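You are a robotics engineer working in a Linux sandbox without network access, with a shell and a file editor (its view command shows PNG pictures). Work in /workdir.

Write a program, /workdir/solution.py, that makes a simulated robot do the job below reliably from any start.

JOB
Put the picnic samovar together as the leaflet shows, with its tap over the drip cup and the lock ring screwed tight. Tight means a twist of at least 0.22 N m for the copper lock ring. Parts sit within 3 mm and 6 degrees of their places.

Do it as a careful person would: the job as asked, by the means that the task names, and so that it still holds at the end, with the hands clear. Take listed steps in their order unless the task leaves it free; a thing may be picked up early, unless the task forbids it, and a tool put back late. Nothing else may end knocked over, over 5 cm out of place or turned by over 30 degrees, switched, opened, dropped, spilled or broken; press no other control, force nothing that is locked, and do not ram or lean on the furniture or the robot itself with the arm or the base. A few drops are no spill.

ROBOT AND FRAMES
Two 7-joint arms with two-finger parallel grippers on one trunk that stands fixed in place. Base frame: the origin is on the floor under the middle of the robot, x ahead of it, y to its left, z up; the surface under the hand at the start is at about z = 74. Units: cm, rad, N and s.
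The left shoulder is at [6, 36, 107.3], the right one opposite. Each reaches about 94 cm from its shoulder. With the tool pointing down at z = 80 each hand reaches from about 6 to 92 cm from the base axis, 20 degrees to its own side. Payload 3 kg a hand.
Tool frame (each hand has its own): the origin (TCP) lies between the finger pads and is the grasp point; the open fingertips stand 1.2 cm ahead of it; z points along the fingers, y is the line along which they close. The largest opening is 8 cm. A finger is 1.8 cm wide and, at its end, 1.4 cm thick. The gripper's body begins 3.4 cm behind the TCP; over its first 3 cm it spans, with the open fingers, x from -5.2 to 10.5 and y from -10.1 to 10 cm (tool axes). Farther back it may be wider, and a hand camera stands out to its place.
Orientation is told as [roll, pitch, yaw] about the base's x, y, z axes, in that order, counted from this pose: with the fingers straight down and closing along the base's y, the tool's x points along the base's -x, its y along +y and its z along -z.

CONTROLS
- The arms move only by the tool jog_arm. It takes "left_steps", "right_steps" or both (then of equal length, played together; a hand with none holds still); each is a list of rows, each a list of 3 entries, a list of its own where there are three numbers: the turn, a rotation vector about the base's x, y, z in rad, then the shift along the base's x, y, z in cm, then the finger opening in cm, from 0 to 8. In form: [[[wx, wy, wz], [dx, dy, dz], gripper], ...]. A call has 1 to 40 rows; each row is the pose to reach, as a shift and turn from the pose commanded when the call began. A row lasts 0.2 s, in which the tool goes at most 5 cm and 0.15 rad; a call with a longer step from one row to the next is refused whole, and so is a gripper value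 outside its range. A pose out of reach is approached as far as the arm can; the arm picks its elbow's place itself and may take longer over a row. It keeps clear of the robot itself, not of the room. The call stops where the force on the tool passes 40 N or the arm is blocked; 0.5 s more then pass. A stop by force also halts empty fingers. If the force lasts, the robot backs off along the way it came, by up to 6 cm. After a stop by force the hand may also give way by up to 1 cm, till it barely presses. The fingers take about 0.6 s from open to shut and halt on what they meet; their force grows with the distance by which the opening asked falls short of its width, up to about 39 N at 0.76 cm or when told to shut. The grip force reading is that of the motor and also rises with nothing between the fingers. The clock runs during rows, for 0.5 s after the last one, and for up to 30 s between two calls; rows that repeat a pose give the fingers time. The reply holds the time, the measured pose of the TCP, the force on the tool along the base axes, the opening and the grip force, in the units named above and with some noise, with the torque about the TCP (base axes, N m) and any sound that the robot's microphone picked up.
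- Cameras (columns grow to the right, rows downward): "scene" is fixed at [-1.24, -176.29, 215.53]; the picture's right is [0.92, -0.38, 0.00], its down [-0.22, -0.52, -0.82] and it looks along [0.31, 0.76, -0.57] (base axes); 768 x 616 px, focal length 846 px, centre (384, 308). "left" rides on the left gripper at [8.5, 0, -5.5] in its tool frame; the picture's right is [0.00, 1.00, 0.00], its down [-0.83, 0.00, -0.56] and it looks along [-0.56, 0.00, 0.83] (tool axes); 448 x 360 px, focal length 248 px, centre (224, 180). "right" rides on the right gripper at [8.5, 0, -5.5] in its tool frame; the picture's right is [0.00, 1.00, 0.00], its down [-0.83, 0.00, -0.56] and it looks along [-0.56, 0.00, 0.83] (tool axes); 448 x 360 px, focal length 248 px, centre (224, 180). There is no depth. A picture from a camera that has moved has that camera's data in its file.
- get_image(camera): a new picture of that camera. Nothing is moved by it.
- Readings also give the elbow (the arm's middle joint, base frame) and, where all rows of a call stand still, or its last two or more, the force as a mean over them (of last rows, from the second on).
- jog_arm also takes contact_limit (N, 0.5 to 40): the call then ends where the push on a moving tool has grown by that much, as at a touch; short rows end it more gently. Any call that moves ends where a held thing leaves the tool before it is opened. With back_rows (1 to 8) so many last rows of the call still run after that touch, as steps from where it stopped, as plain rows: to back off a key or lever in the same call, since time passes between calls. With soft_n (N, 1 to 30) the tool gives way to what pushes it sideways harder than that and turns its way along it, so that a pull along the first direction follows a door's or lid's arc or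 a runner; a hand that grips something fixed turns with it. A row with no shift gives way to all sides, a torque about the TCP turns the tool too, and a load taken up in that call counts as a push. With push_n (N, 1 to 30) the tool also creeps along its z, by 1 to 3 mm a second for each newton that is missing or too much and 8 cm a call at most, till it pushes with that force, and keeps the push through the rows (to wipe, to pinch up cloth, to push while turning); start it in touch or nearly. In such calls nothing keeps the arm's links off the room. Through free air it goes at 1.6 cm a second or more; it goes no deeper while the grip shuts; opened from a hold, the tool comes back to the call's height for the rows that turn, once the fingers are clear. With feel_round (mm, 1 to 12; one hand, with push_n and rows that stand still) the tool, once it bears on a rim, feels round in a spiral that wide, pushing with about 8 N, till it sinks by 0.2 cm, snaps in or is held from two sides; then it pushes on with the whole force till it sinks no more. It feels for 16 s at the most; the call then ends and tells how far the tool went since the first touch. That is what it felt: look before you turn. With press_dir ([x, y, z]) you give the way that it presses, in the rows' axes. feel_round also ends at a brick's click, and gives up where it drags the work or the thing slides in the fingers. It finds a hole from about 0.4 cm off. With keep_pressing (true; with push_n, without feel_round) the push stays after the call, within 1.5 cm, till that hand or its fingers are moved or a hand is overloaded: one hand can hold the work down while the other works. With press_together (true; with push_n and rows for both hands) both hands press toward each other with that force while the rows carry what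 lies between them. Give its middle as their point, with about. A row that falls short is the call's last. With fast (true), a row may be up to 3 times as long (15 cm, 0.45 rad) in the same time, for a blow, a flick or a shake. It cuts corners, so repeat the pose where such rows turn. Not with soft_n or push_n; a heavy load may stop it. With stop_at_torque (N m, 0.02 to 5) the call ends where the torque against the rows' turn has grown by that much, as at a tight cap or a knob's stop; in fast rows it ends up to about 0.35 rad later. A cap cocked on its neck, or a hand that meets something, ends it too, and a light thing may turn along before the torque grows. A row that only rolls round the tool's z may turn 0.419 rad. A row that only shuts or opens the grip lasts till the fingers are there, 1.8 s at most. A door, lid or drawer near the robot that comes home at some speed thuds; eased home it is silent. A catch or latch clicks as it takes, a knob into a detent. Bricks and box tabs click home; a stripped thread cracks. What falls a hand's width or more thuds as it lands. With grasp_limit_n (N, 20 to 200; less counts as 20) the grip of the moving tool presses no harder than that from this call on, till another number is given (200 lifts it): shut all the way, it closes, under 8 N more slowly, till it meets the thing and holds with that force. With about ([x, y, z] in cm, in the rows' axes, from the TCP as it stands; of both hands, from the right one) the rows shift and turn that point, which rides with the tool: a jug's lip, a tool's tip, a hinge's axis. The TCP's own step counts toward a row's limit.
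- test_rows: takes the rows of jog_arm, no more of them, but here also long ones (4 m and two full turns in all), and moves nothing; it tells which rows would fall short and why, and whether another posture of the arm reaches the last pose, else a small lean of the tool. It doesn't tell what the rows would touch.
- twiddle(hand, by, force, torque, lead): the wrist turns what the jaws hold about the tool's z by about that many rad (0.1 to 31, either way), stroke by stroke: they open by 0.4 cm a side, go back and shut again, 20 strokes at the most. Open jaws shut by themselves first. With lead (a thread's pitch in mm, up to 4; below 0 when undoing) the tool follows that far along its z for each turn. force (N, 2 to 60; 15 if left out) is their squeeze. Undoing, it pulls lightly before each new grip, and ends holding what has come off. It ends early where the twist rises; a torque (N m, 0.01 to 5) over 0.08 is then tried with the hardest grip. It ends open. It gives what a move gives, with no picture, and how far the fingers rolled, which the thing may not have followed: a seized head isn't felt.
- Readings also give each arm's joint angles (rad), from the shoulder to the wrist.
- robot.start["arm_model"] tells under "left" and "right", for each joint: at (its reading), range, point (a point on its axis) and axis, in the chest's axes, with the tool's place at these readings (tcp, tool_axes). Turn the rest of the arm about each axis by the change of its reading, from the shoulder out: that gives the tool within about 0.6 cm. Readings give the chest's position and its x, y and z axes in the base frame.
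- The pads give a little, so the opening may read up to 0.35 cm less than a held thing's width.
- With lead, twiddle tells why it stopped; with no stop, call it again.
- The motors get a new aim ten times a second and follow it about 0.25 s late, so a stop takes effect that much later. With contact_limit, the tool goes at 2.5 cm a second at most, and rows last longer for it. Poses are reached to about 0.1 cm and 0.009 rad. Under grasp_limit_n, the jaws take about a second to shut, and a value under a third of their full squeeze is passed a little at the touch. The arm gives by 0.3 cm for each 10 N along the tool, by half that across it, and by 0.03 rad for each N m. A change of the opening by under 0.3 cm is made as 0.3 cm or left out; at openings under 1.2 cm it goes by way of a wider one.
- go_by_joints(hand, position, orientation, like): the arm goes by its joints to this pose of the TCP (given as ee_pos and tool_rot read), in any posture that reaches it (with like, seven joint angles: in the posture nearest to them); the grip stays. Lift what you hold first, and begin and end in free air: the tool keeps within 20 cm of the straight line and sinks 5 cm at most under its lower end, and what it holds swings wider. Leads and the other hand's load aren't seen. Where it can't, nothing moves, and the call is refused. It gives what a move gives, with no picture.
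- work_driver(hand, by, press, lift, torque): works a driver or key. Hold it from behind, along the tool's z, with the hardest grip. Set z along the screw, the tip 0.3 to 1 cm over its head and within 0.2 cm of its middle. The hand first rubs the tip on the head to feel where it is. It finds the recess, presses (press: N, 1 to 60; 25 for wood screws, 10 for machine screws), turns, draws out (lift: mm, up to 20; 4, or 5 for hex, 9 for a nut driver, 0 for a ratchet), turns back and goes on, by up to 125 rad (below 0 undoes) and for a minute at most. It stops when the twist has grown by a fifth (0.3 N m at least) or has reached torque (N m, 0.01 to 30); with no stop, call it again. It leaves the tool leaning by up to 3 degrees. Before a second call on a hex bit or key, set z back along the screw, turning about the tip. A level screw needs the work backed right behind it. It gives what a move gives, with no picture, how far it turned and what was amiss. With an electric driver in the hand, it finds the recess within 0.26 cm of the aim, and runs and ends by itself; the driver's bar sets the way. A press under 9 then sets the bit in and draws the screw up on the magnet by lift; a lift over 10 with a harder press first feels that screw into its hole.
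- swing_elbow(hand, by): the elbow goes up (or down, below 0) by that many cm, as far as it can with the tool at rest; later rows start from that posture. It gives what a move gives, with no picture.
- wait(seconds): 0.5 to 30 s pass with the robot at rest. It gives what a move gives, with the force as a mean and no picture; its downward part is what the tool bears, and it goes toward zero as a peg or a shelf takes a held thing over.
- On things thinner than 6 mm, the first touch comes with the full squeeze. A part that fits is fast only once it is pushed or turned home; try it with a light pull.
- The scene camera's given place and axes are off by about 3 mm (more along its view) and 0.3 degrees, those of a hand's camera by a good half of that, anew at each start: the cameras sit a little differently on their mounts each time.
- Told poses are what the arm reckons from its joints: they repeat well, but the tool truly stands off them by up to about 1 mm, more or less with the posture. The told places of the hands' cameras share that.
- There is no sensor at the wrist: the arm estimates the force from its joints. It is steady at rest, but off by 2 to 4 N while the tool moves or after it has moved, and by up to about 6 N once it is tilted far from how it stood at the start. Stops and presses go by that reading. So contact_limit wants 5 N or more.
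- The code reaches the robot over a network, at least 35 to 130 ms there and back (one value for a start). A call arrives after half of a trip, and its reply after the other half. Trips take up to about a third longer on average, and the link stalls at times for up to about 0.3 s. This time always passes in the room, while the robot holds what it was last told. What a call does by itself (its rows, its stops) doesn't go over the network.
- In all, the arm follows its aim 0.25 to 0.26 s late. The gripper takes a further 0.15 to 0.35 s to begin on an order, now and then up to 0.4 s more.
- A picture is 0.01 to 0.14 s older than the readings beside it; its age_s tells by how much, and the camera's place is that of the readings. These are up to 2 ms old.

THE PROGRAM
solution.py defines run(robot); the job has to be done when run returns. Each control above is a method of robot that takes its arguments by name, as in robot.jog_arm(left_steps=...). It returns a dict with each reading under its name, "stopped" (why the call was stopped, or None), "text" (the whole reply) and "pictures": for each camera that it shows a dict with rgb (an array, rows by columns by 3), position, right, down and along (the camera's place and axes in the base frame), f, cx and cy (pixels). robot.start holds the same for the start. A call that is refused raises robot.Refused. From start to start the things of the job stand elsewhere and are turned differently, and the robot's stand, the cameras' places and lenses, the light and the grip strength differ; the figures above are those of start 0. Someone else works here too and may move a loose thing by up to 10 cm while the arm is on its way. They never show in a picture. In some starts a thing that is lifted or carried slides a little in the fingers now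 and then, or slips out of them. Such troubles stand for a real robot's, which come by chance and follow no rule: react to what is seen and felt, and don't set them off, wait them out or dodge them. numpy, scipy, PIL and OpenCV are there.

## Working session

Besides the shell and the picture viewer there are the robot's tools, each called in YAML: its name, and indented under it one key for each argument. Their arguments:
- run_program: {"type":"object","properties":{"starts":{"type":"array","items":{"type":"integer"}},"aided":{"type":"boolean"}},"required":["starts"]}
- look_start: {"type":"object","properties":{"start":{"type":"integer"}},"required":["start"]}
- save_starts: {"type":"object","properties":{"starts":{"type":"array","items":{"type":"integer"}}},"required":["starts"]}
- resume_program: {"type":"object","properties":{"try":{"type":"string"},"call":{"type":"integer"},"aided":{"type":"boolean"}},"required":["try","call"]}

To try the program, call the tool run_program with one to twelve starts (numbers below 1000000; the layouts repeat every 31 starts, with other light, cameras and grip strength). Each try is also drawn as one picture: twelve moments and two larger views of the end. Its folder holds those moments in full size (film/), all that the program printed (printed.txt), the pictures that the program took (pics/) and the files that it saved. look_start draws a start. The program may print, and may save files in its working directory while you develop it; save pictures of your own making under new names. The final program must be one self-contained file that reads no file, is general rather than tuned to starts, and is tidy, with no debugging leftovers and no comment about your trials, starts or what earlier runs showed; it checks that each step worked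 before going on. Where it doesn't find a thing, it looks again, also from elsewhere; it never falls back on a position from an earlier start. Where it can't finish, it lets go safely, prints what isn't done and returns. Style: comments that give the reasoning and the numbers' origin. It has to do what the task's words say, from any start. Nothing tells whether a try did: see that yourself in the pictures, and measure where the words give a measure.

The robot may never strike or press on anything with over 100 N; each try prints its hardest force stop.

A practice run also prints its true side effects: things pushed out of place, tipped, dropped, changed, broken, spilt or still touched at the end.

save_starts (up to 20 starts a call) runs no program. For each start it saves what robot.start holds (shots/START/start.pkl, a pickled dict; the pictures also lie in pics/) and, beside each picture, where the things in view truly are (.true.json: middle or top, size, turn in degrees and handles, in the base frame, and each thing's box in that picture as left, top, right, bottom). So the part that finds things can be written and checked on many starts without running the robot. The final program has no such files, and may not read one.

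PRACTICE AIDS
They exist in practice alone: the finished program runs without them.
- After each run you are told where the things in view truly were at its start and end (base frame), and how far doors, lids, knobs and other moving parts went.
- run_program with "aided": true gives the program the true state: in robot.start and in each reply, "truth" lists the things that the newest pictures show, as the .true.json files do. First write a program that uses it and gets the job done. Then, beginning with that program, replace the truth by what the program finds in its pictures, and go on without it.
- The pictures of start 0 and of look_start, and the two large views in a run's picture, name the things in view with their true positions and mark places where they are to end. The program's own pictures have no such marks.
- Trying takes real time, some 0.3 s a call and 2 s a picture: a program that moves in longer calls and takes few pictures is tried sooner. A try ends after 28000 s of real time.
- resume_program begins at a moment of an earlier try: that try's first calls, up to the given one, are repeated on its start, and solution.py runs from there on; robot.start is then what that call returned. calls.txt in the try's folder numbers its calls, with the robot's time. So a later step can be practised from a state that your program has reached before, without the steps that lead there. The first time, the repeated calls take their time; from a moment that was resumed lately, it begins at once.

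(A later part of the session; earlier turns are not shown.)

```bash
cd /workdir && ls && ls src dev runs && cat runs/006_start0/printed.txt | head -100
```

```text
dev
pics
runs
shots
solution.py
src
start0
dev:
a.png
b.png
ba.py
build.sh
c.png
cal005.pkl
calib_feat.py
core.py
exp_lib.py
fit.pkl
fitdims.py
lib0.py
mont.py
rect.py
sh.py
t.py

runs:
002_start8
003_start0
004_start0
005_start0
006_start0

src:
a_head.py
b_geom.py
c_parts.py
           l 1.1 [54.98, 30.02, 100.03] [0.0, -0.001, 0.0] F [0.0, -1.4, -0.6] T [0.09, 0.03, 0.16] w 8.01 0.1  
           r 4.2 [76.2, -0.15, 82.97] [0.0, -0.096, 0.0] F [-3.6, 0.4, 0.4] T [-0.35, -0.26, -0.09] w 8.01 0.0  
at foot    r 5.6 [76.22, -0.21, 79.84] [-0.004, -0.103, 0.0] F [-4.2, 1.1, 1.2] T [-0.2, -0.31, 0.1] w 8.01 0.1  
grip       r 7.1 [76.19, -0.15, 79.87] [-0.005, -0.103, 0.002] F [-8.4, 0.6, 2.1] T [-0.07, -0.53, 0.06] w 6.36 39.1  
drag       r 8.9 [74.95, -1.97, 79.55] [0.002, -0.105, 0.004] F [-6.7, -2.3, 2.0] T [-0.27, -0.21, 0.04] w 6.33 38.5 stopped in row 4 (right hand): the force on the tool changed by as much as was asked; the commanded pose now lies on the row's line, as far along as the tool got ["stopped in row 4 (right hand): the force on the tool changed by as much as was asked; the commanded pose now lies on the row's line, as far along as the tool got"]
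   TRUE samovar foot [71.0, -1.8, 77.0] -95.0 0 [74.0, 80.0]
grip       r 11.0 [74.95, -1.99, 79.55] [0.002, -0.103, 0.004] F [-4.4, 1.0, 2.0] T [-0.34, -0.28, 0.01] w 8.01 0.0  
           r 11.9 [75.12, -1.82, 87.76] [0.002, -0.103, 0.002] F [-3.9, -0.9, 0.5] T [-0.09, -0.37, 0.07] w 8.01 0.0  
   TRUE samovar foot [71.0, -1.8, 77.0] -95.0 0 [74.0, 80.0]
           r 15.9 [63.52, -34.66, 81.13] [0.0, -0.122, 1.625] F [-2.3, 1.1, -0.4] T [-0.16, -0.25, 0.16] w 4.0 0.0  
at drawer  r 17.5 [63.4, -34.6, 76.08] [0.0, -0.122, 1.625] F [-2.8, -1.2, 1.1] T [0.01, -0.2, 0.17] w 4.0 0.1  
grip       r 19.1 [63.4, -34.59, 76.06] [0.0, -0.122, 1.625] F [-2.8, -1.0, 0.9] T [-0.02, -0.21, 0.17] w 1.2 39.0  
lift       r 20.8 [63.45, -34.62, 79.06] [0.0, -0.122, 1.625] F [-3.2, 2.1, 0.0] T [-0.33, -0.2, 0.06] w 1.2 38.8  
   TRUE ash drawer [63.2, -31.0, 78.6] -87.0 0 [77.6, 79.6]
           r 23.6 [72.19, -18.04, 75.91] [-0.004, -0.115, 1.522] F [-3.1, 1.0, -1.1] T [-0.21, -0.12, 0.09] w 1.2 39.2  
fix        r 24.8 [72.31, -18.13, 75.82] [0.002, -0.126, 1.522] F [-2.9, -0.4, -0.7] T [-0.14, -0.07, 0.07] w 1.2 39.1  
   TRUE ash drawer [72.5, -14.5, 75.4] -93.0 0 [74.3, 76.4]
insert     r 27.9 [72.42, -14.25, 75.83] [0.002, -0.124, 1.531] F [-1.2, -1.1, -1.9] T [-0.16, -0.08, 0.27] w 1.2 39.0 stopped in row 13 (right hand): the force on the tool changed by as much as was asked; the commanded pose now lies on the row's line, as far along as the tool got ["stopped in row 13 (right hand): the force on the tool changed by as much as was asked; the commanded pose now lies on the row's line, as far along as the tool got"]
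   TRUE samovar foot [71.1, -1.6, 77.0] -95.0 0 [74.0, 80.0]
   TRUE ash drawer [72.5, -10.7, 75.4] -92.0 0 [74.4, 76.4]
grip       r 29.6 [72.44, -14.24, 75.84] [0.003, -0.117, 1.531] F [-1.1, -0.2, -1.1] T [-0.21, -0.05, 0.09] w 3.0 0.1  
           r 30.3 [72.34, -14.77, 75.88] [-0.007, -0.122, 1.524] F [-1.5, 1.1, -0.8] T [-0.32, -0.09, 0.07] w 3.0 0.1  
grip       r 31.9 [72.31, -14.8, 75.84] [-0.007, -0.122, 1.524] F [-2.3, 0.8, -1.1] T [-0.27, -0.1, 0.14] w 1.15 39.1  
push       r 33.0 [72.41, -14.69, 75.84] [-0.007, -0.122, 1.524] F [-3.2, -0.4, -0.6] T [-0.22, -0.29, -0.03] w 1.15 39.2 stopped in row 3 (right hand): the force on the tool changed by as much as was asked; the commanded pose now lies on the row's line, as far along as the tool got ["stopped in row 3 (right hand): the force on the tool changed by as much as was asked; the commanded pose now lies on the row's line, as far along as the tool got"]
   TRUE samovar foot [71.1, -1.6, 77.0] -95.0 0 [74.0, 80.0]
   TRUE ash drawer [72.6, -10.6, 75.2] -93.0 4 [73.9, 76.6]
           r 34.2 [72.31, -14.74, 78.47] [0.005, -0.112, 1.529] F [-3.4, 1.0, 0.0] T [-0.16, -0.18, 0.19] w 1.15 39.3  
   TRUE samovar foot [71.1, -1.6, 77.0] -95.0 0 [74.0, 80.0]
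   TRUE ash drawer [72.5, -10.7, 77.8] -93.0 4 [76.5, 79.1]
           r 38.4 [50.05, -35.05, 100.06] [0.003, -0.01, -0.004] F [-3.7, -0.6, 0.6] T [-0.16, -0.27, -0.08] w 8.01 0.1  
hover      l 40.4 [64.16, 27.0, 80.85] [0.0, 0.002, 0.0] F [0.1, -0.6, -0.2] T [-0.14, 0.18, 0.12] w 7.59 0.1  
at cup     l 41.8 [64.18, 27.0, 76.93] [0.0, 0.0, -0.002] F [-0.3, -1.5, 0.0] T [0.07, 0.02, 0.08] w 7.59 0.1  
grip       l 43.9 [64.18, 27.01, 76.94] [0.0, 0.0, 0.0] F [-0.4, -1.6, 0.1] T [0.09, 0.0, 0.08] w 5.6 38.9  
lift       l 45.6 [64.21, 27.03, 79.92] [0.0, 0.0, 0.0] F [-0.5, -1.7, -0.9] T [0.13, 0.06, -0.09] w 5.6 39.2  
   TRUE brass drip cup [64.2, 27.0, 78.9] -91.0 0 [77.6, 80.2]
over       l 50.1 [61.87, -4.68, 78.1] [0.0, 0.0, 0.0] F [-0.6, -1.3, -0.6] T [0.09, -0.01, 0.13] w 5.6 38.7  
fix        l 51.2 [61.87, -4.67, 78.1] [0.0, 0.0, 0.0] F [-0.5, -1.3, -0.5] T [0.08, -0.01, 0.11] w 5.6 39.0  
   TRUE brass drip cup [61.8, -4.7, 77.0] -91.0 0 [75.7, 78.4]
down       l 53.6 [61.87, -4.75, 76.75] [0.002, 0.0, 0.0] F [-0.7, -1.3, 0.1] T [0.03, 0.01, 0.21] w 5.6 38.9 stopped in row 9 (left hand): the force on the tool changed by as much as was asked; the commanded pose now lies on the row's line, as far along as the tool got ["stopped in row 9 (left hand): the force on the tool changed by as much as was asked; the commanded pose now lies on the row's line, as far along as the tool got"]
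   bottom at 0.45000000000000284
   TRUE brass drip cup [61.8, -4.8, 75.7] -91.0 0 [74.4, 77.0]
grip       l 55.2 [61.88, -4.75, 76.75] [0.0, 0.0, 0.0] F [-0.5, -1.5, 0.1] T [0.02, 0.02, 0.2] w 7.59 0.2  
           l 56.3 [61.83, -4.7, 81.75] [0.0, 0.0, 0.0] F [-0.1, -1.7, -0.3] T [0.14, 0.04, -0.05] w 7.59 0.1  
   TRUE samovar foot [71.1, -1.6, 77.0] -95.0 0 [74.0, 80.0]
   TRUE brass drip cup [61.8, -4.8, 75.7] -91.0 0 [74.4, 77.0]
hover      l 59.9 [73.6, 19.85, 80.88] [0.0, -0.003, 0.897] F [-0.2, -1.2, 1.1] T [0.1, 0.02, 0.08] w 4.0 0.1  
at grate   l 61.4 [73.47, 19.81, 76.85] [0.004, 0.004, 0.902] F [-0.5, -1.6, 0.0] T [0.01, -0.02, 0.13] w 4.0 0.1  
grip       l 63.0 [73.47, 19.8, 76.87] [0.004, 0.004, 0.902] F [-0.7, -1.7, 0.0] T [0.04, -0.04, 0.13] w 1.12 39.2  
lift       l 64.8 [73.5, 19.83, 79.89] [0.002, 0.004, 0.902] F [-0.3, -1.7, -1.3] T [0.18, 0.03, 0.02] w 1.12 39.1  
   TRUE iron grate [73.6, 19.8, 79.0] -91.0 0 [77.6, 80.4]
over       l 69.4 [72.78, -5.21, 83.36] [0.0, -0.005, 0.0] F [0.9, -1.5, 0.6] T [0.18, 0.16, 0.06] w 1.12 39.1  
fix        l 70.5 [72.88, -5.2, 83.39] [-0.006, 0.005, 0.002] F [1.0, -0.9, 0.4] T [0.06, 0.15, 0.16] w 1.12 39.1  
   TRUE iron grate [72.9, -5.3, 82.5] -143.0 1 [81.1, 83.9]
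down       l 72.6 [72.92, -5.24, 82.25] [0.004, 0.002, 0.0] F [0.3, -1.3, 1.5] T [0.06, 0.07, 0.08] w 1.12 39.1 stopped in row 7 (left hand): the force on the tool changed by as much as was asked; the commanded pose now lies on the row's line, as far along as the tool got ["stopped in row 7 (left hand): the force on the tool changed by as much as was asked; the commanded pose now lies on the row's line, as far along as the tool got"]
   bottom at 5.950000000000003
   TRUE iron grate [73.0, -5.3, 81.4] -143.0 0 [80.0, 82.8]
grip       l 74.2 [72.79, -5.19, 82.28] [0.004, 0.002, 0.0] F [0.7, -0.9, 1.0] T [0.04, 0.16, 0.03] w 4.03 0.1  
           l 75.4 [72.83, -5.21, 87.16] [0.004, 0.003, 0.0] F [-0.3, -1.4, 0.1] T [0.13, 0.07, -0.04] w 4.03 0.3  
   TRUE samovar foot [71.1, -1.6, 77.0] -95.0 0 [74.0, 80.0]
   TRUE iron grate [72.6, -8.6, 77.6] -114.0 3 [76.0, 79.2]
hover      l 79.3 [80.8, 32.2, 93.02] [-0.004, -0.004, -0.002] F [1.0, -2.0, -0.3] T [0.11, 0.16, 0.21] w 6.52 0.2  
at tank    l 80.8 [80.76, 32.23, 88.86] [0.0, 0.005, -0.002] F [0.3, -1.2, 0.4] T [0.01, 0.17, 0.16] w 6.52 0.0  
grip       l 82.3 [80.76, 32.23, 88.86] [0.0, 0.005, -0.002] F [0.2, -1.1, 0.4] T [0.0, 0.16, 0.17] w 3.78 39.0  
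lift       l 84.1 [80.79, 32.22, 91.83] [0.0, 0.005, -0.002] F [0.4, -1.3, -5.0] T [0.0, 0.05, -0.16] w 3.81 38.6  
   TRUE samovar tank [77.9, 32.2, 85.5] -91.0 0 [77.6, 93.4]
   TRUE samovar tank tray [74.7, 28.3, 74.9] -91.0 0 [74.0, 75.8]
over       l 88.5 [72.8, -5.23, 96.25] [0.0, -0.005, -0.021] F [-0.4, -1.4, -6.0] T [-0.01, -0.07, -0.09] w 3.81 38.5  
fix        l 89.7 [72.85, -5.13, 96.37] [0.003, 0.003, -0.03] F [-0.6, -1.8, -5.6] T [0.03, -0.05, -0.06] w 3.81 38.7  
   TRUE samovar tank [70.0, -5.0, 90.0] -93.0 0 [82.0, 97.9]
   TRUE samovar tank tray [74.7, 28.3, 74.9] -91.0 0 [74.0, 75.8]
down       l 92.6 [72.81, -5.21, 94.25] [0.003, 0.003, -0.03] F [-0.4, -1.4, -4.1] T [0.08, 0.17, 0.03] w 3.81 38.9 stopped in row 12 (left hand): the force on the tool changed by as much as was asked; the commanded pose now lies on the row's line, as far along as the tool got ["stopped in row 12 (left hand): the force on the tool changed by as much as was asked; the commanded pose now lies on the row's line, as far along as the tool got"]
   bottom at 5.950000000000003
   TRUE samovar tank [69.9, -5.1, 87.9] -93.0 0 [79.9, 95.8]
   TRUE samovar tank tray [74.7, 28.3, 74.9] -91.0 0 [74.0, 75.8]
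grip       l 94.2 [72.79, -5.23, 94.24] [0.003, 0.003, -0.03] F [-0.4, -2.6, 0.2] T [0.12, 0.18, 0.02] w 6.5 0.7  
           l 95.4 [72.74, -5.17, 99.12] [0.003, 0.002, -0.023] F [0.2, -0.5, 0.1] T [0.03, 0.16, 0.06] w 6.5 0.0  
   TRUE samovar foot [71.1, -1.6, 77.0] -95.0 0 [74.0, 80.0]
   TRUE samovar tank [64.3, -11.0, 80.6] -55.0 67 [66.9, 94.4]
   TRUE samovar tank tray [74.7, 28.3, 74.9] -91.0 0 [74.0, 75.8]
           l 98.5 [60.03, 19.98, 105.09] [-0.002, -0.005, -0.005] F [-1.4, -1.6, 0.4] T [0.14, -0.18, -0.08] w 6.5 0.2  
   TRUE samovar foot [71.1, -1.6, 77.0] -95.0 0 [74.0, 80.0]
   TRUE ash drawer [72.8, -11.9, 75.2] -106.0 3 [73.9, 76.5]
   TRUE samovar tank [64.3, -11.1, 80.1] -55.0 68 [66.6, 93.7]
   TRUE iron grate [77.5, -14.7, 75.4] -130.0 0 [74.0, 76.8]
   TRUE brass drip cup [58.7, -7.1, 76.7] 163.0 142 [73.5, 79.9]
   TRUE samovar tank tray [74.7, 28.3, 74.9] -91.0 0 [74.0, 75.8]
```

```bash
cd /workdir && cat src/a_head.py src/b_geom.py src/c_parts.py dev/build.sh dev/exp_lib.py
```

```text
"""Assembles the picnic samovar (draft header)."""
import itertools

import cv2
import numpy as np
from scipy.spatial.transform import Rotation

# ---------------------------------------------------------------- frames

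UP = np.array([0.0, 0.0, 1.0])
TOOL_DOWN = np.diag([-1.0, 1.0, -1.0])  # tool axes at roll = pitch = yaw = 0


def frame(at=(0, 0, 0), axes=np.eye(3)):
    """A pose as a 4 x 4 matrix."""
    pose = np.eye(4)
    pose[:3, :3], pose[:3, 3] = axes, at
    return pose


def turn(vector):
    return Rotation.from_rotvec(vector).as_matrix()


def turn_vector(axes):
    return Rotation.from_matrix(axes).as_rotvec()


def upright(x, y, z, heading=0.0):
    return frame((x, y, z), turn(UP * heading))


def shifted(pose, by):
    """The pose moved along the base axes."""
    return frame(pose[:3, 3] + by, pose[:3, :3])


def carry(pose, points):
    return np.asarray(points, float) @ pose[:3, :3].T + pose[:3, 3]


def inverse(pose):
    return frame(-pose[:3, 3] @ pose[:3, :3], pose[:3, :3].T)


def heading_of(pose):
    return np.arctan2(pose[1, 0] - pose[0, 1], pose[0, 0] + pose[1, 1])


def tilt_of(pose):
    return np.arccos(np.clip(pose[2, 2], -1, 1))


def wrap(angle):
    return (angle + np.pi) % (2 * np.pi) - np.pi


def unit(vectors):
    return vectors / np.maximum(np.linalg.norm(vectors, axis=-1, keepdims=True), 1e-9)


# ---------------------------------------------------------------- solids

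class Solid:
    """A flat outline, spun round z (as radius, height) or, with span, pulled along z.

    It tells the distance to its surface, for clearances and for what hides what, and the
    edges that it shows to a camera.
    """
    CELL = 0.025    # cm a cell of the distance table, a tenth of the thinnest wall
    BORDER = 1.0    # cm of table round the outline
    SPACING = 0.25  # cm between edge points, some four pixels in a close view
    CREASE = 0.5    # rad: a flatter corner shows as an edge only in profile

    def __init__(self, outline, span=None, pose=np.eye(4), colour=None):
        corners = np.array(outline, float)
        ahead = np.roll(corners, -1, 0)
        if (corners[:, 0] * ahead[:, 1] - corners[:, 1] * ahead[:, 0]).sum() < 0:
            corners = corners[::-1]
        self.corners, self.span, self.pose, self.colour = corners, span, pose, colour
        self.sides = np.roll(corners, -1, 0) - corners
        self.normals = unit(self.sides[:, ::-1] * [1, -1])
        self.sharp = (self.normals * np.roll(self.normals, 1, 0)).sum(1) < np.cos(self.CREASE)
        low, high = corners.min(0), corners.max(0)
        if span is None:
            self.box = np.array([[-high[0], -high[0], low[1]], [high[0], high[0], high[1]]])
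        else:
            self.box = np.array([[*low, span[0]], [*high, span[1]]])
        self.origin = low - self.BORDER
        self.table = None

    def _make_table(self):
        size = np.ceil((self.corners.max(0) + self.BORDER - self.origin) / self.CELL).astype(int)
        outlines = [self.corners]
        if self.span is None:  # with its mirror image, so that the axis is no surface
            outlines.append(self.corners * [-1, 1])
        inside = np.zeros(size[::-1], np.uint8)
        for outline in outlines:
            cv2.fillPoly(inside, [np.int32((outline - self.origin) / self.CELL * 16)], 1, shift=4)
        self.table = self.CELL * (cv2.distanceTransform(1 - inside, cv2.DIST_L2, 5)
                                  - cv2.distanceTransform(inside, cv2.DIST_L2, 5)).T

    def _distance(self, local):
        if self.table is None:
            self._make_table()
        x, y, z = local[..., 0], local[..., 1], local[..., 2]
        a, b = (np.hypot(x, y), z) if self.span is None else (x, y)
        a, b = (a - self.origin[0]) / self.CELL + 0.5, (b - self.origin[1]) / self.CELL + 0.5
        i, j = np.clip(a, 0, self.table.shape[0] - 1), np.clip(b, 0, self.table.shape[1] - 1)
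        gap = self.table[i.astype(int), j.astype(int)] + 0.7 * self.CELL * np.hypot(a - i, b - j)
        if self.span is not None:
            gap = np.maximum(gap, np.maximum(self.span[0] - z, z - self.span[1]))
        return gap

    def distance(self, points):
        """Signed distance of points in the part's frame, below zero inside."""
        return self._distance(carry(inverse(self.pose), points))

    def hides(self, points, eye):
        """Which of the points lie behind this solid, seen from the eye."""
        back = inverse(self.pose)
        start, eye = carry(back, points), carry(back, eye)
        way = unit(eye - start) + 1e-9
        limits = (self.box[:, None] - start) / way
        # The first 0.1 cm are skipped, as an edge point lies on its own solid.
        enter = np.maximum(limits.min(0).max(1), 0.1)
        leave = np.minimum(limits.max(0).min(1), np.linalg.norm(eye - start, axis=1))
        hidden = np.zeros(len(start), bool)
        hit = np.flatnonzero(leave > enter)
        if len(hit):
            length = (leave - enter)[hit]
            steps = enter[hit, None] + length[:, None] * np.linspace(0, 1, int(length.max() / 0.15) + 3)
            along = start[hit, None] + steps[..., None] * way[hit, None]
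            hidden[hit] = self._distance(along).min(1) < -0.05
        return hidden

    def _line(self, a, b, profile):
        count = max(1, int(round(np.linalg.norm(b - a) / self.SPACING)))
        points = a + (np.arange(count)[:, None] + 0.5) / count * (b - a)
        return points, np.tile(unit(b - a), (count, 1)), np.full(count, profile)

    def _spun_edges(self, eye):
        reach, bearing = max(np.hypot(*eye[:2]), 1e-6), np.arctan2(eye[1], eye[0])
        for k, (r, z) in enumerate(self.corners):
            if r > 0:
                count = max(12, int(2 * np.pi * r / self.SPACING))
                angle = np.arange(count) * 2 * np.pi / count
                out = reach * np.cos(angle - bearing) - r
                one, two = (n[0] * out + n[1] * (eye[2] - z) > 0 for n in self.normals[[k - 1, k]])
                keep = (one != two) | (one & self.sharp[k])
                c, s = np.cos(angle[keep]), np.sin(angle[keep])
                yield np.c_[r * c, r * s, z + 0 * c], np.c_[-s, c, 0 * c], (one != two)[keep]
            # A cone's flank shows its profile where the line of sight grazes it.
            (nr, nz), (r2, z2) = self.normals[k], self.corners[k] + self.sides[k]
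            if nr > 0.05 and abs(graze := (r - nz * (eye[2] - z) / nr) / reach) < 1:
                for angle in bearing + np.arccos(graze) * np.array([-1, 1]):
                    c, s = np.cos(angle), np.sin(angle)
                    yield self._line(np.array([r * c, r * s, z]), np.array([r2 * c, r2 * s, z2]), True)

    def _pulled_edges(self, eye):
        front = ((eye[:2] - self.corners) * self.normals).sum(1) > 0
        ends = (self.span[0], eye[2] < self.span[0]), (self.span[1], eye[2] > self.span[1])
        for k, corner in enumerate(self.corners):
            for z, seen in ends:
                if seen or front[k]:
                    yield self._line(np.r_[corner, z], np.r_[corner + self.sides[k], z], seen != front[k])
            if front[k] != front[k - 1] or (front[k] and self.sharp[k]):
                yield self._line(np.r_[corner, self.span[0]], np.r_[corner, self.span[1]], front[k] != front[k - 1])

    def edges(self, eye):
        """Points, directions and in-profile flags of the edges that face the eye."""
        eye = carry(inverse(self.pose), eye)
        pieces = list(self._spun_edges(eye) if self.span is None else self._pulled_edges(eye))
        if not pieces:
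            return np.zeros((0, 3)), np.zeros((0, 3)), np.zeros(0, bool)
        points, ways, profile = (np.concatenate(column) for column in zip(*pieces))
        return carry(self.pose, points), ways @ self.pose[:3, :3].T, profile

    def skin(self, spacing):
        """Points spread over the surface, with their outward normals."""
        points, normals = [], []
        for corner, side, normal in zip(self.corners, self.sides, self.normals):
            count = int(np.linalg.norm(side) / spacing) + 1
            for a, b in corner + np.arange(count)[:, None] / count * side:
                if self.span is None:
                    angle = np.linspace(0, 2 * np.pi, int(2 * np.pi * a / spacing) + 1, endpoint=False)
                    c, s = np.cos(angle), np.sin(angle)
                    points.append(np.c_[a * c, a * s, b + 0 * c])
                    normals.append(np.c_[normal[0] * c, normal[0] * s, normal[1] + 0 * c])
                else:
                    z = np.linspace(*self.span, int((self.span[1] - self.span[0]) / spacing) + 2)
                    points.append(np.c_[a + 0 * z, b + 0 * z, z])
                    normals.append(np.tile([*normal, 0], (len(z), 1)))
        if self.span is not None:
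            grid = np.array(list(itertools.product(
                *(np.arange(low + spacing / 2, high, spacing) for low, high in self.box.T[:2])))).reshape(-1, 2)
            for z, side in zip(self.span, (-1, 1)):
                face = np.c_[grid, np.full(len(grid), z)]
                points.append(face[self._distance(face) <= 1e-6])
                normals.append(np.tile(UP * side, (len(points[-1]), 1)))
        return carry(self.pose, np.concatenate(points)), np.concatenate(normals) @ self.pose[:3, :3].T


def spun(outline, colour, x=0.0):
    return Solid(outline, pose=frame((x, 0, 0)), colour=colour)


def block(x, y, z, colour=None):
    return Solid([(x[0], y[0]), (x[1], y[0]), (x[1], y[1]), (x[0], y[1])], z, colour=colour)


def slab(outline, x, colour=None):
    """An outline in (y, z), pulled along x."""
    return Solid(outline, x, frame(axes=np.roll(np.eye(3), 1, 0)), colour)


def tube(path, radius, colour):
    """Round rods from point to point."""
    rods = []
    for a, b in zip(np.array(path[:-1], float), np.array(path[1:], float)):
        length = np.linalg.norm(b - a)
        axes = Rotation.align_vectors([b - a], [UP])[0].as_matrix()
        rods.append(Solid([(0, 0), (radius, 0), (radius, length), (0, length)], pose=frame(a, axes), colour=colour))
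    return rods


def mirrored(half):
    """An outline from its half with y >= 0."""
    return half + [(x, -y) for x, y in half[::-1] if y > 0]


class Shape:
    """A rigid thing made of solids."""

    def __init__(self, *solids):
        self.solids = solids
        ends = np.concatenate([carry(s.pose, list(itertools.product(*s.box.T))) for s in solids])
        self.middle = (ends.min(0) + ends.max(0)) / 2
        self.radius = np.linalg.norm(ends - self.middle, axis=1).max()
        self._skin = None

    def distance(self, points):
        return np.min([solid.distance(points) for solid in self.solids], 0)

    def hides(self, points, eye):
        hidden = np.zeros(len(points), bool)
        for solid in self.solids:
            hidden[~hidden] = solid.hides(points[~hidden], eye)
        return hidden

    def edges(self, eye):
        points, ways, profile = (np.concatenate(c) for c in zip(*(s.edges(eye) for s in self.solids)))
        seen = ~self.hides(points, eye)
        return points[seen], ways[seen], profile[seen]

    def skin(self):
        """Surface points about 0.5 cm apart, their normals and their colours."""
        if self._skin is None:
            skins = [solid.skin(0.5) for solid in self.solids]
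            colours = [s.colour for s, (points, _) in zip(self.solids, skins) for _ in points]
            self._skin = (*(np.concatenate(column) for column in zip(*skins)), np.array(colours))
        return self._skin


# ---------------------------------------------------------------- the parts

BRASS, COPPER, IRON, CHINA, WOOD = range(5)

SHAPES = {
    "foot": Shape(
        Solid(mirrored([(6.2, 3.9), (6.0, 4.9), (5.45, 5.75), (4.6, 6.3), (3.6, 6.5), (-3.8, 6.5), (-12.3, 4.5),
                        (-13.35, 4.0), (-14.05, 3.1), (-14.3, 2.0)]), (0, 0.3), colour=BRASS),
        spun([(2.2, 0.3), (2.55, 0.3), (2.55, 0.7), (2.2, 0.7)], BRASS, x=-10.8),
        block((-4.0, -2.4), (-3.8, 3.8), (0.3, 2.3), BRASS),
        block((2.4, 4.0), (-3.8, 3.8), (0.3, 2.3), BRASS),
        block((-4.1, 4.1), (-3.9, 3.9), (2.3, 2.7), BRASS),
        spun([(0, 2.7), (3.2, 2.7), (2.2, 3.6), (3.2, 4.6), (3.2, 6.0), (2.72, 6.0), (2.72, 4.6), (0, 4.6)], BRASS)),
    "cup": Shape(
        spun([(0, 0), (2.05, 0), (2.05, 0.5), (2.85, 1.3), (2.85, 2.6), (2.55, 2.6), (2.55, 1.3), (1.7, 0.45),
              (0, 0.45)], BRASS)),
    "drawer": Shape(
        block((-2.15, -1.9), (0, 6.6), (0, 1.7), IRON), block((1.9, 2.15), (0, 6.6), (0, 1.7), IRON),
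        block((-2.15, 2.15), (6.35, 6.6), (0, 1.7), IRON), block((-2.15, 2.15), (0, 6.6), (0, 0.25), IRON),
        block((-2.7, 2.7), (-0.3, 0), (0.05, 2.0), BRASS), block((-0.6, 0.6), (-2.9, -0.3), (0.2, 1.8), WOOD)),
    "grate": Shape(
        spun([(0, 0), (2.6, 0), (2.6, 0.4), (0.55, 0.4), (0.55, 2.65), (0.4, 2.8), (0, 2.8)], IRON)),
    "tank": Shape(
        spun([(0, 0), (2.6, 0), (2.6, 0.8), (4.8, 2.6), (5.35, 3.8), (5.6, 7.0), (5.6, 9.4), (5.1, 11.0), (4.7, 11.0),
              (4.7, 4.0), (1.85, 3.0), (1.85, 15.8), (1.55, 15.8), (1.55, 3.0), (0, 3.0)], BRASS),
        spun([(0, 2.2), (0.95, 2.2), (0.95, 4.6), (0.68, 4.6), (0.58, 2.6), (0, 2.6)], BRASS, x=-8.6),
        *tube([(-5.0, 0, 3.4), (-7.7, 0, 3.4)], 0.55, BRASS),
        *tube([(-9.5, 0, 3.4), (-10.5, 0, 3.4), (-11.0, 0, 2.9), (-11.0, 0, 1.5)], 0.37, BRASS),
        *(rod for y in (-1, 1) for rod in tube([(-2.4, 7.85 * y, 9.7), (2.4, 7.85 * y, 9.7)], 0.65, WOOD)),
        *(rod for y in (-1, 1) for x in (-2.1, 2.1)
          for rod in tube([(x, 5.2 * y, 7.9), (x, 6.9 * y, 8.1), (x, 7.7 * y, 9.3)], 0.25, BRASS))),
    "key": Shape(
        spun([(0, 0), (0.5, 0), (0.5, 2.0), (0.75, 2.0), (0.5, 2.6), (0, 2.6)], BRASS),
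        slab([(0.45, 2.5), (1.3, 3.6), (1.1, 4.6), (0, 5.2), (-1.1, 4.6), (-1.3, 3.6), (-0.45, 2.5)], (-0.25, 0.25), BRASS)),
    "lid": Shape(
        spun([(1.95, 0), (4.6, 0), (4.6, 0.4), (5.2, 0.4), (5.2, 0.6), (2.5, 1.45), (2.5, 2.6), (1.95, 2.6)], BRASS)),
    "ring": Shape(
        spun([(1.95, 0), (2.77, 0), (2.77, 1.2), (1.95, 1.2)], COPPER)),
    "crown": Shape(
        spun([(1.95, 0), (2.35, 0), (2.35, 1.6), (2.85, 2.2), (2.9, 3.1), (2.4, 3.1), (2.15, 2.1), (1.7, 2.1),
              (1.7, 1.6), (1.95, 1.6)], BRASS)),
    "pot": Shape(
        spun([(0, 0), (2.05, 0), (2.05, 0.8), (3.3, 1.7), (3.7, 2.8), (3.35, 4.0), (2.2, 5.2), (2.2, 5.9), (1.8, 5.9),
              (1.8, 2.0), (0, 2.0)], CHINA),
        *tube([(0, 3.5, 2.8), (0, 4.8, 3.2), (0, 5.4, 4.7), (0, 6.2, 5.5)], 0.45, CHINA),
        *tube([(0, -3.1, 4.5), (0, -4.8, 4.85), (0, -5.6, 4.2), (0, -5.3, 2.9), (0, -3.6, 2.3)], 0.36, CHINA)),
    "cover": Shape(
        spun([(0, 0), (1.7, 0), (1.7, 0.6), (2.25, 0.6), (2.25, 0.85), (0.45, 1.5), (0, 1.5)], CHINA),
        spun([(0, 1.5), (0.45, 1.5), (0.66, 1.9), (0.66, 2.65), (0.35, 3.0), (0, 3.0)], BRASS)),
}
KEY_STAND = Shape(spun([(0.6, 0), (1.2, 0), (1.2, 1.2), (0.6, 1.2)], WOOD))


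#!/bin/bash
cd /workdir; cat src/*.py > dev/core.py
import pickle
np.set_printoptions(suppress=True,precision=2,linewidth=200)
def tool(at,yaw=0,pitch=0,roll=0): return frame(at,Rotation.from_euler('xyz',[roll,pitch,yaw]).as_matrix()@TOOL_DOWN)
SHOTS=[]
class Arm:
    def __init__(s,robot,side):
        s.r,s.side=robot,side; s.take(robot.start); s.g=8.0 if s.width>7.8 else 0
    def take(s,r):
        s.last=r; h=s.side; a=r[h+'_tool_rot']; s.pose=tool(r[h+'_ee_pos'],a[2],a[1],a[0]); s.force=np.array(r[h+'_contact_force']); s.width=r[h+'_width']; return r
    def log(s,tag,r):
        h=s.side
        print(f"{tag:10s}",h[0],r['time'],r[h+'_ee_pos'],r[h+'_tool_rot'],'F',r[h+'_contact_force'],'T',r[h+'_torque'],'w',r[h+'_width'],r[h+'_gripper_force'],r['stopped'] or '',[l for l in r['text'].split('\n') if not l.startswith(('left','right','chest','time'))] or '')
    def go(s,*poses,g=None,v=4.0,w=0.13,hold=0,tag='',**kw):
        s.g=s.g if g is None else g; path=[]; a=s.pose
        for b in poses:
            d=b[:3,3]-a[:3,3]; rv=turn_vector(b[:3,:3]@a[:3,:3].T); n=max(1,int(np.ceil(max(np.linalg.norm(d)/v,np.linalg.norm(rv)/w))))
            path+=[frame(a[:3,3]+d*k/n,turn(rv*k/n)@a[:3,:3]) for k in range(1,n+1)]; a=b
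        path+=[a]*hold
        for k in range(0,len(path),40):
            rows=[[turn_vector(p[:3,:3]@s.pose[:3,:3].T).tolist(),(p[:3,3]-s.pose[:3,3]).tolist(),s.g] for p in path[k:k+40]]
            r=s.take(s.r.jog_arm(**{s.side+'_steps':rows},**kw))
            if r['stopped']: break
        s.log(tag,r); return r
    def grip(s,g,**kw): return s.go(s.pose,g=g,hold=2,tag='grip',**kw)
    def by(s,d,**kw): return s.go(shifted(s.pose,d),**kw)
    def over(s,p,z,**kw):
        a=s.pose.copy(); a[2,3]=max(z,a[2,3]); b=p.copy(); b[2,3]=max(z,p[2,3]); return s.go(a,b,p,**kw)
    def shot(s,tag='',cam=None,names=()):
        cam=cam or s.side; r=s.r.get_image(camera=cam); SHOTS.append(dict(r['pictures'][cam],tag=tag,cam=cam,truth=r.get('truth'),tool=s.pose.copy(),width=s.width)); pickle.dump(SHOTS,open('shots.pkl','wb'))
        for o in r.get('truth') or []:
            if any(n in o['name'] for n in names): print('   TRUE',o['name'],o['centre'],o['yaw'],o['tilt'],o['foot_top_z'])
```

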